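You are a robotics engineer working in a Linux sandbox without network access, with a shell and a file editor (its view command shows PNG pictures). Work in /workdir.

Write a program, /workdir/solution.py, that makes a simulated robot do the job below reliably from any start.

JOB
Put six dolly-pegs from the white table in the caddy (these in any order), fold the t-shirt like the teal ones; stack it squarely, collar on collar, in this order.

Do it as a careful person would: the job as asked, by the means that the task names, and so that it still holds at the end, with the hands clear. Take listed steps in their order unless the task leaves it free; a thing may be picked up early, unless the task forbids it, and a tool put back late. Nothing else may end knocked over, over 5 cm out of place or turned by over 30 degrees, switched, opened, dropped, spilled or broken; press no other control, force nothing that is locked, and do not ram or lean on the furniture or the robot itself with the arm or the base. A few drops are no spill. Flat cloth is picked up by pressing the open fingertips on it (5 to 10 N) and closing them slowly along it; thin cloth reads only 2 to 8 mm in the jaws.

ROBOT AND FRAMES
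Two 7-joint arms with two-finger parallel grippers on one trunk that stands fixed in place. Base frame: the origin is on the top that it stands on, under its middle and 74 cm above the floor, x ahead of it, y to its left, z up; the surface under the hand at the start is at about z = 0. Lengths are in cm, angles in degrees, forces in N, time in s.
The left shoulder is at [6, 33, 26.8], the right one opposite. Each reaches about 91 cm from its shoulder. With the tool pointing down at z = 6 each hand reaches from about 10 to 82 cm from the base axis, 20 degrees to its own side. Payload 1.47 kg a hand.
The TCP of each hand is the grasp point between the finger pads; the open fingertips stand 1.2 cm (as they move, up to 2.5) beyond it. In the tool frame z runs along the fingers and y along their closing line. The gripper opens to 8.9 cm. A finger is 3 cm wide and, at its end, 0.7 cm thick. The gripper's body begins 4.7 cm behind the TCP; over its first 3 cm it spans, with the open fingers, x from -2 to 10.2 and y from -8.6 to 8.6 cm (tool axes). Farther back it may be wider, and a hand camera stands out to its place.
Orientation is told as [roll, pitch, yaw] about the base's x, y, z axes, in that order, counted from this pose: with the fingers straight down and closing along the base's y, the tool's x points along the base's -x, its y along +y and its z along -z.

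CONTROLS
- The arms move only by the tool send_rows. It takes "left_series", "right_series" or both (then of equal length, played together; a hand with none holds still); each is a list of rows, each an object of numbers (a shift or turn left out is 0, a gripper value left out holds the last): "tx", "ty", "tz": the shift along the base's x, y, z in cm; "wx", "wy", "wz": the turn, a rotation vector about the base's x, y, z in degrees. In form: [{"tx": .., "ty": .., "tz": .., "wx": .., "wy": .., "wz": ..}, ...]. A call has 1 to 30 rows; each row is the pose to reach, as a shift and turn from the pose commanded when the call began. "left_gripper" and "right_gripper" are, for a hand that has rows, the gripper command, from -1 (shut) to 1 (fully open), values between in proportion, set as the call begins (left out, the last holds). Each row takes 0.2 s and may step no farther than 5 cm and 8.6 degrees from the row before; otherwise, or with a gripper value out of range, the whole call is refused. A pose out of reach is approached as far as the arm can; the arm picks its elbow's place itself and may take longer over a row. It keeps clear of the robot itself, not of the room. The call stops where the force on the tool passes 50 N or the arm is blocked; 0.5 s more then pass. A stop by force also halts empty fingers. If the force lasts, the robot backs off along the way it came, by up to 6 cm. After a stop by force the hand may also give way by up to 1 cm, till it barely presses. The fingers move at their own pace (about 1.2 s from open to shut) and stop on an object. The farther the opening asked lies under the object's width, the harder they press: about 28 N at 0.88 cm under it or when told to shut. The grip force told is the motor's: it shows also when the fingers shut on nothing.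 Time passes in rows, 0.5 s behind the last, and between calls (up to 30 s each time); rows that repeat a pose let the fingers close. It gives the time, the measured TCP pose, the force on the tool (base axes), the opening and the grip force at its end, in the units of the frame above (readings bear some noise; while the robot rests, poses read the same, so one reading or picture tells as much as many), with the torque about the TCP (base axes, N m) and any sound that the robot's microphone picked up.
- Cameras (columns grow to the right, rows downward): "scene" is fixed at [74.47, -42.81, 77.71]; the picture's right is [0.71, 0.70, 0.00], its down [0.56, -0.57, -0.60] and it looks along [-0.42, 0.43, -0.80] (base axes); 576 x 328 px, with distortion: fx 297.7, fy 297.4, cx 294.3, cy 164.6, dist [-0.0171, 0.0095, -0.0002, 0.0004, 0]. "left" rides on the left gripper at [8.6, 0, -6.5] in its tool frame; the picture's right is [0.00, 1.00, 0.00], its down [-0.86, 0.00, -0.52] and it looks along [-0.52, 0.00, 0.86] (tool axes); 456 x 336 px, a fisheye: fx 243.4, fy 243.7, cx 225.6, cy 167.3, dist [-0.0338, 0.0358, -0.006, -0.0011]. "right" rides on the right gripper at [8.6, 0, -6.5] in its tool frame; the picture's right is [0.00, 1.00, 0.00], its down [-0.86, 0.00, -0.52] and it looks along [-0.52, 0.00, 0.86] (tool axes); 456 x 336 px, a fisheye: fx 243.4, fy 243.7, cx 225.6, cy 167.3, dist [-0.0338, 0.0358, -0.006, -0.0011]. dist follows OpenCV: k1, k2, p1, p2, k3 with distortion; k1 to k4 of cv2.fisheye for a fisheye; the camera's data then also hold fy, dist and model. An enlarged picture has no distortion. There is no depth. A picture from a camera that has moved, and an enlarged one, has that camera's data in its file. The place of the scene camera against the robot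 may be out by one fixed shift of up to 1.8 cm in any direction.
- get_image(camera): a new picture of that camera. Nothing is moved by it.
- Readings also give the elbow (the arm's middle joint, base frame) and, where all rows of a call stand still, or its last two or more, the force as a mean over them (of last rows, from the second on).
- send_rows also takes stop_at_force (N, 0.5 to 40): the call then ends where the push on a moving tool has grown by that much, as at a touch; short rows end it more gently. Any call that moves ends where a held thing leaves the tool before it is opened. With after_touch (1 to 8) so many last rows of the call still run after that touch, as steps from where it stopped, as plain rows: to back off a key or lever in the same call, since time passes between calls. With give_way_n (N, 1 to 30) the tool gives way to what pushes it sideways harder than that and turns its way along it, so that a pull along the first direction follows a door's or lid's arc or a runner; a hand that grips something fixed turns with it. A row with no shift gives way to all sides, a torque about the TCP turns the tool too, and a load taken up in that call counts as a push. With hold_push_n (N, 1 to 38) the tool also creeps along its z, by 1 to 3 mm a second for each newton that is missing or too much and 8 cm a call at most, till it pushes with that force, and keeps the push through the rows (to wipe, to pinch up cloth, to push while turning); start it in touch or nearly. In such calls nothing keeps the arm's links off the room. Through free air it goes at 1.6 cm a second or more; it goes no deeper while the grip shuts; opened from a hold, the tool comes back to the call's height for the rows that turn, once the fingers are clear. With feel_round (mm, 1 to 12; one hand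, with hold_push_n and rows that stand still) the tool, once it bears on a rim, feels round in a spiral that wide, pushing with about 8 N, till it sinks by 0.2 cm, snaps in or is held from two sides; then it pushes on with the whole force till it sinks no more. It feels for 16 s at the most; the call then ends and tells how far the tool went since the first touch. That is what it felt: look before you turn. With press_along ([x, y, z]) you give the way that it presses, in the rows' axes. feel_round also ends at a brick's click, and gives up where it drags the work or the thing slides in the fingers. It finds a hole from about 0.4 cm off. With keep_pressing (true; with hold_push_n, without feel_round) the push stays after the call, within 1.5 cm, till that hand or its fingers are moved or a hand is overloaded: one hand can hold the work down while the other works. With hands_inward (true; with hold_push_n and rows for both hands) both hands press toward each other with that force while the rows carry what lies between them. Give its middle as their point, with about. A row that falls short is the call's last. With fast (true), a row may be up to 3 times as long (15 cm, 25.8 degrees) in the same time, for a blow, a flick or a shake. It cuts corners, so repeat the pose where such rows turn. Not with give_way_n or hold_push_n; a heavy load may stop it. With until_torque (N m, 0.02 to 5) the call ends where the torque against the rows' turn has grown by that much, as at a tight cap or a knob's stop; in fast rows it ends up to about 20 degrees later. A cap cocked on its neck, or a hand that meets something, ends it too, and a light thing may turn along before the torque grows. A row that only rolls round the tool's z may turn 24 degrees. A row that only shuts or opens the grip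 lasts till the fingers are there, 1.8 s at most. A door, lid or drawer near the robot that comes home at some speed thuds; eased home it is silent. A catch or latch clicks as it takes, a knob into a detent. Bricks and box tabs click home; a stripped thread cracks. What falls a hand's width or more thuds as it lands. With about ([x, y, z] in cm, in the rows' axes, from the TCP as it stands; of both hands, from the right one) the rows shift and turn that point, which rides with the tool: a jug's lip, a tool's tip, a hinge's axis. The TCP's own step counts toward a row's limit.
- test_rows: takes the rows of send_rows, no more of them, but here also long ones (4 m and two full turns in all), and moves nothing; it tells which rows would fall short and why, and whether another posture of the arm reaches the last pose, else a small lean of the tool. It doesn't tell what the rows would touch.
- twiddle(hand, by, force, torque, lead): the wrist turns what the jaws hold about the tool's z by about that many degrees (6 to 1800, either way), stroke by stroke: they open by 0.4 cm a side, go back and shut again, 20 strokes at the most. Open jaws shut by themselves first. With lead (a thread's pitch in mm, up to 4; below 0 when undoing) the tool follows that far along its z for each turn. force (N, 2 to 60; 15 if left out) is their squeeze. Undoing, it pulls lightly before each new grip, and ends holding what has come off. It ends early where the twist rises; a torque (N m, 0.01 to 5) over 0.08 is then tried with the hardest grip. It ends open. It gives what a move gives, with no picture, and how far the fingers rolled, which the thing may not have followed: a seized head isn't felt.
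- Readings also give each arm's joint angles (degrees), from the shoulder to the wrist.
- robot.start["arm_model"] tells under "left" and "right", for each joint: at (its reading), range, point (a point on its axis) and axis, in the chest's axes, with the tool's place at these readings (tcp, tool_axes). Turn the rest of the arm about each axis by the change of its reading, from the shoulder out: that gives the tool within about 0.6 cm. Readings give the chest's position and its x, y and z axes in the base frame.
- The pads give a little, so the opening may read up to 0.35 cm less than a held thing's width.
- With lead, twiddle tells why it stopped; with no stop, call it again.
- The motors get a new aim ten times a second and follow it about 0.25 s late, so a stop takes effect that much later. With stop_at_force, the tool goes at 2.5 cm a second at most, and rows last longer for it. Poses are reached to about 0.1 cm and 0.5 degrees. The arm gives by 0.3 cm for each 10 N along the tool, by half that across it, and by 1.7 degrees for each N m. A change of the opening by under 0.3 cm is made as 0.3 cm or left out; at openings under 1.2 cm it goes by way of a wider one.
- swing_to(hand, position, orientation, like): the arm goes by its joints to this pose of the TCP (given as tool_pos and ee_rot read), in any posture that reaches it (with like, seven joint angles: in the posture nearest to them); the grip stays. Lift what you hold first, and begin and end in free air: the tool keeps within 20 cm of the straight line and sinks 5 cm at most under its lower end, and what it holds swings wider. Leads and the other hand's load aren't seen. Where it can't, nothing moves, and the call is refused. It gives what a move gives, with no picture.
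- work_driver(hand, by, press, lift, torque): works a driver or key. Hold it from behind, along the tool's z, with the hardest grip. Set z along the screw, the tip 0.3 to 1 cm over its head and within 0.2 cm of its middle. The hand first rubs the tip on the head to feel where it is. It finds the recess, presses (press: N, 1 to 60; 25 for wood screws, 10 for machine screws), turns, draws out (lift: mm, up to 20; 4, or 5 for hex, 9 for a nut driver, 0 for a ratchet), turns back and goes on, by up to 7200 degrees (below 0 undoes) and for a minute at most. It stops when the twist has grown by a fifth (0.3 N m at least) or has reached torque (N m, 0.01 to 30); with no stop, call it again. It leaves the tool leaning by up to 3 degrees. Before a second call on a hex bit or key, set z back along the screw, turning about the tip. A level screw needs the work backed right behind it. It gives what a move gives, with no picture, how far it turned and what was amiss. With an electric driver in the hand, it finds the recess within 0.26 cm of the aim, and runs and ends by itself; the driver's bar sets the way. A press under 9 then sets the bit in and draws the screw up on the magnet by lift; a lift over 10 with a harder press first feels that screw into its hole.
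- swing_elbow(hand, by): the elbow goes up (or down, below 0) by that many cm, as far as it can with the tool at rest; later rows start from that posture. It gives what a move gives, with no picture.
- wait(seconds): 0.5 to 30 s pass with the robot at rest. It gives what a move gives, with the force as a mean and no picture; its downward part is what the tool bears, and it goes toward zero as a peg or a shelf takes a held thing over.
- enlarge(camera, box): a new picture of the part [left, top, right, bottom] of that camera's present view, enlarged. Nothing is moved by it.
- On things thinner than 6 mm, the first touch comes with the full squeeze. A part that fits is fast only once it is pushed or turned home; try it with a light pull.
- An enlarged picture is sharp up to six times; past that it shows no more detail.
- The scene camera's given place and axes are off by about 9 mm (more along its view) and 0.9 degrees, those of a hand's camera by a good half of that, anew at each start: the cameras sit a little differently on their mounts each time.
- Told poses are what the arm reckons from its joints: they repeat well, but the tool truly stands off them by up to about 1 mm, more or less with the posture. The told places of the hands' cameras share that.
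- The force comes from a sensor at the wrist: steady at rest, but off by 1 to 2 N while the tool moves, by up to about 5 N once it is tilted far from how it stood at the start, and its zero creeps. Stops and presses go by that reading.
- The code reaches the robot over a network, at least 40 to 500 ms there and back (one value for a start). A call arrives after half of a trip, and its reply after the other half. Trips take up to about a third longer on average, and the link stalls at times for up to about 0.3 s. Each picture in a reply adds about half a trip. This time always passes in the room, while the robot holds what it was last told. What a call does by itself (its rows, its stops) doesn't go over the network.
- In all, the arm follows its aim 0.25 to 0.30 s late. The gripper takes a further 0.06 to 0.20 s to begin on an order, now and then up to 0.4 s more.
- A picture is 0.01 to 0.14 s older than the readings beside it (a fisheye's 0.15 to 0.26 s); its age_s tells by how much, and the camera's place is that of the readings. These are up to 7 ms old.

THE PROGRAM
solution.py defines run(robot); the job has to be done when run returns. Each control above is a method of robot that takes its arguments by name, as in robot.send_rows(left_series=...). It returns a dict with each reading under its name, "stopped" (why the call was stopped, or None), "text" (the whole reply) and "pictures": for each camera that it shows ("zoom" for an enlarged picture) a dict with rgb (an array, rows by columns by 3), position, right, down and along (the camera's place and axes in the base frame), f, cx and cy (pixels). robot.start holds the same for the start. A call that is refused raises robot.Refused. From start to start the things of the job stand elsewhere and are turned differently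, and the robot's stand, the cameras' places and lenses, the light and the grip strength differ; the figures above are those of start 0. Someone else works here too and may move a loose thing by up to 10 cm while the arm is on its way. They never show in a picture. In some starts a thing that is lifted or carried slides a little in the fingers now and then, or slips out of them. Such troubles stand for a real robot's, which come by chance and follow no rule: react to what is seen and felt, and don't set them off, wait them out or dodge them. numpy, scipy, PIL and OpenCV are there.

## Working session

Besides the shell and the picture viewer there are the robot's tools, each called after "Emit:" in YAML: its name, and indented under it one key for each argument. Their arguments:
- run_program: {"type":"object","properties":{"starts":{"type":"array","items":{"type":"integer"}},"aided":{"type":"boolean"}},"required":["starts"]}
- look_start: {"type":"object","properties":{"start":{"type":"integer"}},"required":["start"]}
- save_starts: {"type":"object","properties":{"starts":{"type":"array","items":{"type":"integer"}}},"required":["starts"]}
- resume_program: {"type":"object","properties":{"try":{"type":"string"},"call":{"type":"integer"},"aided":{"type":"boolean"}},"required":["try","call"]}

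Start 0 reads:
clock: 0.0
left_tool_pos: [45.97, 5.41, 24.16]
left_ee_rot: [0.0, 0.0, 0.0]
left_ft_force: [0.0, 0.0, 0.0]
left_torque: [0.0, 0.0, 0.0]
left_gripper_width: 8.88
left_gripper_force: 0.0
left_joint angles: [25.7, 2.6, 9.1, 111.7, -0.5, 65.7, -145.0]
left_elbow: [11.5, 29.41, 55.78]
right_tool_pos: [36.21, -28.87, 31.23]
right_ee_rot: [-0.1, -0.1, -0.1]
right_ft_force: [0.0, 0.0, 0.0]
right_torque: [0.0, 0.0, 0.0]
right_gripper_width: 8.88
right_gripper_force: 0.1
right_joint angles: [70.4, -51.5, -40.4, 131.7, -30.7, 91.8, -138.5]
right_elbow: [2.31, -53.38, 48.19]
chest position: [0.0, -0.01, 26.8]
chest axes: [[1.0, -0.0002, 0.0], [0.0002, 1.0, 0.0], [0.0, 0.0, 1.0]]
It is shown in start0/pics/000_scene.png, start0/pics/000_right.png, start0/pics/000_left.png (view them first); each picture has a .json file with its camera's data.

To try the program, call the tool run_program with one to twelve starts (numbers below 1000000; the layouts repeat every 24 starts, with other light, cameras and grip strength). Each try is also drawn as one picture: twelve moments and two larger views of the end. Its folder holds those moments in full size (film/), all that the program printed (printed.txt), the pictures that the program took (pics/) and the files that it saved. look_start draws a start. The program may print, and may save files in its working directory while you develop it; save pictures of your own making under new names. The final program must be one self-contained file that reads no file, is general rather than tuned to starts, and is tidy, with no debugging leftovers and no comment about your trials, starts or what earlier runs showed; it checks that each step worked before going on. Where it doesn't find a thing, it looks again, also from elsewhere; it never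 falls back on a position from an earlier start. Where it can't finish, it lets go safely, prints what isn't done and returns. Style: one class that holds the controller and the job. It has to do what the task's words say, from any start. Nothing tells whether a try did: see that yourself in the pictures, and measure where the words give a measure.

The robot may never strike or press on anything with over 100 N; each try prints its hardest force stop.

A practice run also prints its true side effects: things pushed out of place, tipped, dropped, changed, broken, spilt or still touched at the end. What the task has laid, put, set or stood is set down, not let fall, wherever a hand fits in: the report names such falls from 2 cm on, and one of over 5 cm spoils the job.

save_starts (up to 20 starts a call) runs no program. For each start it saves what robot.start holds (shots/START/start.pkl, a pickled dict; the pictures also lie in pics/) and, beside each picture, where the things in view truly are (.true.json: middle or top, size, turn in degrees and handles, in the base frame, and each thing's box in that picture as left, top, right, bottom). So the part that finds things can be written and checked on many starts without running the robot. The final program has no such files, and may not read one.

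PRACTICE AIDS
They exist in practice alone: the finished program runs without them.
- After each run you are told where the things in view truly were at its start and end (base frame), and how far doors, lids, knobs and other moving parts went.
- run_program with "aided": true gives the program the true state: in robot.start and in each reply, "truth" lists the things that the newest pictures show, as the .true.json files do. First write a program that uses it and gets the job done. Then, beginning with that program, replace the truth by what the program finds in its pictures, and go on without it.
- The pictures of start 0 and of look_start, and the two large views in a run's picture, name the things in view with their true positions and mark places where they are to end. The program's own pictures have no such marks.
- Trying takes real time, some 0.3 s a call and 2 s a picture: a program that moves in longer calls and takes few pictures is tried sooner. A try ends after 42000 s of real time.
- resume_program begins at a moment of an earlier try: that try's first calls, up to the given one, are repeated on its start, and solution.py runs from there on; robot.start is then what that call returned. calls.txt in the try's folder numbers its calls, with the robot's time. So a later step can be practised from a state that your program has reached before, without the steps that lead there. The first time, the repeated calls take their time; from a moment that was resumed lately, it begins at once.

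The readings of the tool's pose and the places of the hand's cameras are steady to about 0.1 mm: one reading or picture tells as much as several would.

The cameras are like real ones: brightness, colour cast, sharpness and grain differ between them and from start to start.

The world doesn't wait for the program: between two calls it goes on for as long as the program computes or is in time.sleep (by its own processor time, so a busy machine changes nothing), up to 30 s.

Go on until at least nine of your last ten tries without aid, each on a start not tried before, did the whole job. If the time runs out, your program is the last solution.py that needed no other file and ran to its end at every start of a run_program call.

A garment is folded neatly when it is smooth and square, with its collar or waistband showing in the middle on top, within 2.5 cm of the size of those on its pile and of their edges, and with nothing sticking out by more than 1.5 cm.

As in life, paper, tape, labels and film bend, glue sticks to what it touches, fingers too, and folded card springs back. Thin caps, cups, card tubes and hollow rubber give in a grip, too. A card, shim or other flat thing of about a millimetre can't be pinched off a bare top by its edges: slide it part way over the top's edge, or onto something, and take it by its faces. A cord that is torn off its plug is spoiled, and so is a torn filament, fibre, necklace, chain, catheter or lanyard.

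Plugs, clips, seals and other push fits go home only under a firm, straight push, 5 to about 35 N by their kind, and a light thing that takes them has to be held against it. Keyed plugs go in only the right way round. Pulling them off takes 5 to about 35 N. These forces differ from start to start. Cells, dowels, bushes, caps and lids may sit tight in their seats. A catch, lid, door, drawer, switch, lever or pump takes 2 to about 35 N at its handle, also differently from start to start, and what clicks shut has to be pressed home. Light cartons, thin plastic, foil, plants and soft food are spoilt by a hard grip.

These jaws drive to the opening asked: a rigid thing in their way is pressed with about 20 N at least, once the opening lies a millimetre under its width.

```bash
cd /workdir; ls -laR . | head -50; cat start0/pics/*.json; nproc; free -g; python3 -c "import cv2, scipy, numpy, PIL; print(cv2.__version__, scipy.__version__, numpy.__version__, PIL.__version__)"; pip list 2>/dev/null | head -60
```

```text
.:
total 16
drwxr-xr-x  4 agent agent 4096 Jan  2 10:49 .
drwxr-xr-x 22 root  root  4096 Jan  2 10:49 ..
drwxr-xr-x  2 agent agent 4096 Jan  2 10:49 pics
drwxr-xr-x  3 agent agent 4096 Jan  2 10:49 start0

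./pics:
total 8
drwxr-xr-x 2 agent agent 4096 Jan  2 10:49 .
drwxr-xr-x 4 agent agent 4096 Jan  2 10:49 ..

./start0:
total 12
drwxr-xr-x 3 agent agent 4096 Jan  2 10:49 .
drwxr-xr-x 4 agent agent 4096 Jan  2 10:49 ..
drwxr-xr-x 2 agent agent 4096 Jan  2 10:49 pics

./start0/pics:
total 680
drwxr-xr-x 2 agent agent   4096 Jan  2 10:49 .
drwxr-xr-x 3 agent agent   4096 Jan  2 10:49 ..
-rw-r--r-- 1 agent agent    266 Jan  1  1970 000_left.json
-rw-r--r-- 1 agent agent 233387 Jan  1  1970 000_left.png
-rw-r--r-- 1 agent agent    270 Jan  1  1970 000_right.json
-rw-r--r-- 1 agent agent 192244 Jan  1  1970 000_right.png
-rw-r--r-- 1 agent agent    274 Jan  1  1970 000_scene.json
-rw-r--r-- 1 agent agent 249576 Jan  1  1970 000_scene.png
{"position": [37.35, 5.36, 30.56], "right": [0.0001, 1.0, 0.0012], "down": [0.8553, -0.0007, 0.5181], "along": [0.5181, 0.001, -0.8553], "f": 243.4, "cx": 225.6, "cy": 167.3, "fy": 243.7, "dist": [-0.0338, 0.0358, -0.006, -0.0011], "model": "fisheye", "age_s": 0.18}{"position": [27.48, -28.78, 37.67], "right": [0.0007, 1.0, -0.0012], "down": [0.8543, 0.0001, 0.5197], "along": [0.5197, -0.0014, -0.8543], "f": 243.4, "cx": 225.6, "cy": 167.3, "fy": 243.7, "dist": [-0.0338, 0.0358, -0.006, -0.0011], "model": "fisheye", "age_s": 0.18}{"position": [74.47, -42.81, 77.71], "right": [0.7096, 0.7046, 0.0], "down": [0.5635, -0.5674, -0.6005], "along": [-0.4231, 0.4261, -0.7996], "f": 297.7, "cx": 294.3, "cy": 164.6, "fy": 297.4, "dist": [-0.0171, 0.0095, -0.0002, 0.0004, 0], "model": "radial", "age_s": 0.098}2
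               total        used        free      shared  buff/cache   available
Mem:               3           0           3           0           0           3
Swap:              0           0           0
4.12.0 1.16.1 2.3.5 12.3.0
```

View /workdir/start0/pics/000_scene.png

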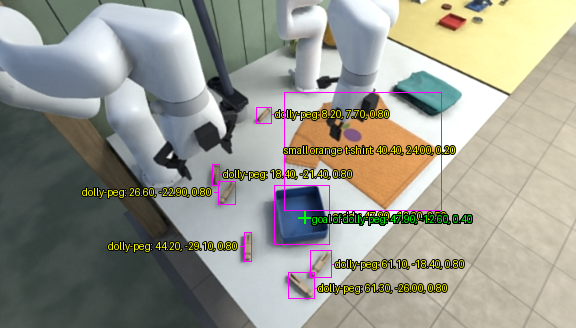

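View /workdir/start0/pics/000_right.png

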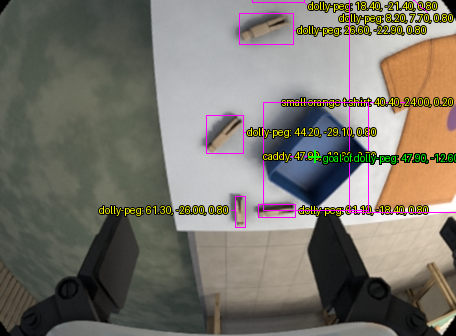

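View /workdir/start0/pics/000_left.png

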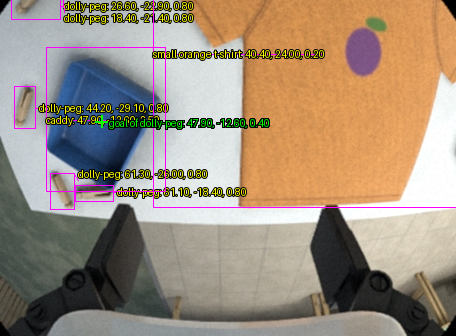

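Emit:
save_starts:
  starts: [0,1,2,3,4,5,6,7,8,9,10,11,12,13,14,15,16,17,18,19]

```text
shots/0: start.pkl, pics/000_scene.true.json, pics/000_right.true.json, pics/000_left.true.json
shots/1: start.pkl, pics/000_scene.true.json, pics/000_right.true.json, pics/000_left.true.json
shots/2: start.pkl, pics/000_scene.true.json, pics/000_right.true.json, pics/000_left.true.json
shots/3: start.pkl, pics/000_scene.true.json, pics/000_right.true.json, pics/000_left.true.json
shots/4: start.pkl, pics/000_scene.true.json, pics/000_right.true.json, pics/000_left.true.json
shots/5: start.pkl, pics/000_scene.true.json, pics/000_right.true.json, pics/000_left.true.json
shots/6: start.pkl, pics/000_scene.true.json, pics/000_right.true.json, pics/000_left.true.json
shots/7: start.pkl, pics/000_scene.true.json, pics/000_right.true.json, pics/000_left.true.json
shots/8: start.pkl, pics/000_scene.true.json, pics/000_right.true.json, pics/000_left.true.json
shots/9: start.pkl, pics/000_scene.true.json, pics/000_right.true.json, pics/000_left.true.json
shots/10: start.pkl, pics/000_scene.true.json, pics/000_right.true.json, pics/000_left.true.json
shots/11: start.pkl, pics/000_scene.true.json, pics/000_right.true.json, pics/000_left.true.json
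shots/12: start.pkl, pics/000_scene.true.json, pics/000_right.true.json, pics/000_left.true.json
shots/13: start.pkl, pics/000_scene.true.json, pics/000_right.true.json, pics/000_left.true.json
shots/14: start.pkl, pics/000_scene.true.json, pics/000_right.true.json, pics/000_left.true.json
shots/15: start.pkl, pics/000_scene.true.json, pics/000_right.true.json, pics/000_left.true.json
shots/16: start.pkl, pics/000_scene.true.json, pics/000_right.true.json, pics/000_left.true.json
shots/17: start.pkl, pics/000_scene.true.json, pics/000_right.true.json, pics/000_left.true.json
shots/18: start.pkl, pics/000_scene.true.json, pics/000_right.true.json, pics/000_left.true.json
shots/19: start.pkl, pics/000_scene.true.json, pics/000_right.true.json, pics/000_left.true.json
```

Emit:
save_starts:
  starts: [20,21,22,23]

```text
shots/20: start.pkl, pics/000_scene.true.json, pics/000_right.true.json, pics/000_left.true.json
shots/21: start.pkl, pics/000_scene.true.json, pics/000_right.true.json, pics/000_left.true.json
shots/22: start.pkl, pics/000_scene.true.json, pics/000_right.true.json, pics/000_left.true.json
shots/23: start.pkl, pics/000_scene.true.json, pics/000_right.true.json, pics/000_left.true.json
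```

```bash
cd /workdir; ls shots/0 shots/0/pics; cat shots/0/pics/000_scene.true.json; echo; python3 -c "
import pickle
d=pickle.load(open('shots/0/start.pkl','rb'))
for k,v in d.items():
    if k=='pictures':
        for c,p in v.items(): print(c,{a:(b if a!='rgb' else b.shape) for a,b in p.items()})
    else: print(k,repr(v))
"
python3 -c "
from PIL import Image
for k in range(2):
    W=Image.new('RGB',(576*3,328*4))
    for i in range(12):
        W.paste(Image.open(f'shots/{k*12+i}/pics/000_scene.png'),(576*(i%3),328*(i//3)))
    W.save(f'/tmp/all{k}.png')
"
```

```text
shots/0:
pics
start.pkl

shots/0/pics:
000_left.json
000_left.png
000_left.true.json
000_right.json
000_right.png
000_right.true.json
000_scene.json
000_scene.png
000_scene.true.json
{"time_s": 0.0, "things": [{"name": "dolly-peg", "centre": [61.3, -26.0, 0.8], "size": [1.6, 7.6, 1.6], "yaw": -85.0, "tilt": 0, "foot_top_z": [0.0, 1.6], "box": [288, 272, 314, 298]}, {"name": "caddy", "top": [47.9, -12.6, 0.4], "size": [13.6, 11.6], "yaw": -35.0}, {"name": "dolly-peg", "centre": [26.6, -22.9, 0.8], "size": [1.6, 7.6, 1.6], "yaw": -155.0, "tilt": 0, "foot_top_z": [0.0, 1.6], "box": [218, 181, 235, 204]}, {"name": "dolly-peg", "centre": [18.4, -21.4, 0.8], "size": [1.6, 7.6, 1.6], "yaw": 49.0, "tilt": 0, "foot_top_z": [0.0, 1.6], "box": [212, 164, 219, 185]}, {"name": "dolly-peg", "centre": [44.2, -29.1, 0.8], "size": [1.6, 7.6, 1.6], "yaw": -132.0, "tilt": 0, "foot_top_z": [0.0, 1.6], "box": [244, 232, 251, 261]}, {"name": "dolly-peg", "centre": [61.1, -18.4, 0.8], "size": [1.6, 7.6, 1.6], "yaw": -173.0, "tilt": 0, "foot_top_z": [0.0, 1.6], "box": [310, 250, 331, 277]}, {"name": "dolly-peg", "centre": [8.2, 7.7, 0.8], "size": [1.6, 7.6, 1.6], "yaw": 14.0, "tilt": 0, "foot_top_z": [0.0, 1.6], "box": [256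, 107, 271, 123]}, {"name": "small orange t-shirt", "centre": [40.4, 24.0, 0.2], "corners": [[63.5, 7.3, 0.2], [63.6, 40.6, 0.2], [28.9, 49.2, 0.3], [28.9, -1.2, 0.3]], "top_z": 0.8, "own_corners": [[63.5, 7.3, 0.2], [63.6, 40.6, 0.2], [28.9, 49.2, 0.3], [28.9, -1.2, 0.3]], "lies_open": 1.0, "neck": [20.1, 24.0, 0.2], "box": [284, 92, 441, 210]}, {"name": "caddy", "centre": [47.9, -12.6, 2.5], "size": [15.0, 13.0, 5.0], "yaw": -35.0, "tilt": 0, "foot_top_z": [0.0, 5.0], "box": [274, 185, 329, 244]}]}
stopped None
text 'clock: 0.0\nleft_tool_pos: [45.97, 5.41, 24.16]\nleft_ee_rot: [0.0, 0.0, 0.0]\nleft_ft_force: [0.0, 0.0, 0.0]\nleft_torque: [0.0, 0.0, 0.0]\nleft_gripper_width: 8.88\nleft_gripper_force: 0.0\nleft_joint angles: [25.7, 2.6, 9.1, 111.7, -0.5, 65.7, -145.0]\nleft_elbow: [11.5, 29.41, 55.78]\nright_tool_pos: [36.21, -28.87, 31.23]\nright_ee_rot: [-0.1, -0.1, -0.1]\nright_ft_force: [0.0, 0.0, 0.0]\nright_torque: [0.0, 0.0, 0.0]\nright_gripper_width: 8.88\nright_gripper_force: 0.1\nright_joint angles: [70.4, -51.5, -40.4, 131.7, -30.7, 91.8, -138.5]\nright_elbow: [2.31, -53.38, 48.19]\nchest position: [0.0, -0.01, 26.8]\nchest axes: [[1.0, -0.0002, 0.0], [0.0002, 1.0, 0.0], [0.0, 0.0, 1.0]]'
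clock 0.0
left_tool_pos [45.97, 5.41, 24.16]
left_ee_rot [0.0, 0.0, 0.0]
left_ft_force [0.0, 0.0, 0.0]
left_torque [0.0, 0.0, 0.0]
left_gripper_width 8.88
left_gripper_force 0.0
left_joint angles [25.7, 2.6, 9.1, 111.7, -0.5, 65.7, -145.0]
left_elbow [11.5, 29.41, 55.78]
right_tool_pos [36.21, -28.87, 31.23]
right_ee_rot [-0.1, -0.1, -0.1]
right_ft_force [0.0, 0.0, 0.0]
right_torque [0.0, 0.0, 0.0]
right_gripper_width 8.88
right_gripper_force 0.1
right_joint angles [70.4, -51.5, -40.4, 131.7, -30.7, 91.8, -138.5]
right_elbow [2.31, -53.38, 48.19]
chest position [0.0, -0.01, 26.8]
chest axes [[1.0, -0.0002, 0.0], [0.0002, 1.0, 0.0], [0.0, 0.0, 1.0]]
scene {'position': array([ 74.47, -42.81,  77.71]), 'right': array([0.7096, 0.7046, 0.    ]), 'down': array([ 0.5635, -0.5674, -0.6005]), 'along': array([-0.4231,  0.4261, -0.7996]), 'f': 297.7, 'cx': 294.3, 'cy': 164.6, 'fy': 297.4, 'dist': array([-0.0171,  0.0095, -0.0002,  0.0004,  0.    ]), 'model': 'radial', 'age_s': 0.098, 'rgb': (328, 576, 3)}
right {'position': array([ 27.48, -28.78,  37.67]), 'right': array([ 7.0e-04,  1.0e+00, -1.2e-03]), 'down': array([8.543e-01, 1.000e-04, 5.197e-01]), 'along': array([ 0.5197, -0.0014, -0.8543]), 'f': 243.4, 'cx': 225.6, 'cy': 167.3, 'fy': 243.7, 'dist': array([-0.0338,  0.0358, -0.006 , -0.0011]), 'model': 'fisheye', 'age_s': 0.18, 'rgb': (336, 456, 3)}
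left {'position': array([37.35,  5.36, 30.56]), 'right': array([1.0e-04, 1.0e+00, 1.2e-03]), 'down': array([ 8.553e-01, -7.000e-04,  5.181e-01]), 'along': array([ 0.5181,  0.001 , -0.8553]), 'f': 243.4, 'cx': 225.6, 'cy': 167.3, 'fy': 243.7, 'dist': array([-0.0338,  0.0358, -0.006 , -0.0011]), 'model': 'fisheye', 'age_s': 0.18, 'rgb': (336, 456, 3)}
arm_model {'left': {'at': [25.66, 2.61, 9.14, 111.68, -0.45, 65.74, -145.03], 'range': [[-175.0, 175.0], [-116.0, 118.0], [-175.0, 175.0], [-3.0, 181.0], [-175.0, 175.0], [-95.0, 178.0], [-175.0, 175.0]], 'point': [[6.0, 33.0, 0.0], [6.0, 33.0, 0.0], [7.2, 32.42, 29.27], [11.51, 29.43, 29.04], [39.74, 9.76, 22.03], [39.74, 9.76, 22.03], [45.97, 5.4, 12.34]], 'axis': [[0.0, 0.0, -1.0], [0.433, 0.9014, 0.0], [-0.0411, 0.0197, -0.999], [0.5705, 0.8213, -0.0072], [-0.7471, 0.5226, 0.4108], [0.5732, 0.8194, 0.0], [-0.0001, 0.0001, 1.0]], 'slides': [False, False, False, False, False, False, False], 'tcp': [45.97, 5.4, -2.64], 'tool_axes': [[-1.0, 0.0001, -0.0001], [0.0001, 1.0, -0.0001], [0.0001, -0.0001, -1.0]]}, 'right': {'at': [70.4, -51.52, -40.4, 131.66, -30.69, 91.82, -138.53], 'range': [[-175.0, 175.0], [-116.0, 118.0], [-175.0, 175.0], [-3.0, 181.0], [-175.0, 175.0], [-95.0, 178.0], [-175.0, 175.0]], 'point': [[6.0, -33.0, 0.0], [6.0, -33.0, 0.0], [-1.69, -54.61, 18.24], [2.35, -53.4, 21.37], [30.46, -33.84, 29.13], [30.46, -33.84, 29.13], [36.18, -28.84, 19.43]], 'axis': [[0.0, 0.0, 1.0], [-0.9421, 0.3354, 0.0], [-0.2625, -0.7375, 0.6223], [-0.5822, 0.6354, 0.5073], [0.7494, 0.6614, 0.0317], [-0.6616, 0.7498, -0.0032], [0.0021, -0.0024, -1.0]], 'slides': [False, False, False, False, False, False, False], 'tcp': [36.21, -28.87, 4.45], 'tool_axes': [[-1.0, 0.0008, -0.0021], [0.0008, 1.0, -0.0024], [0.0021, -0.0024, -1.0]]}}
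```

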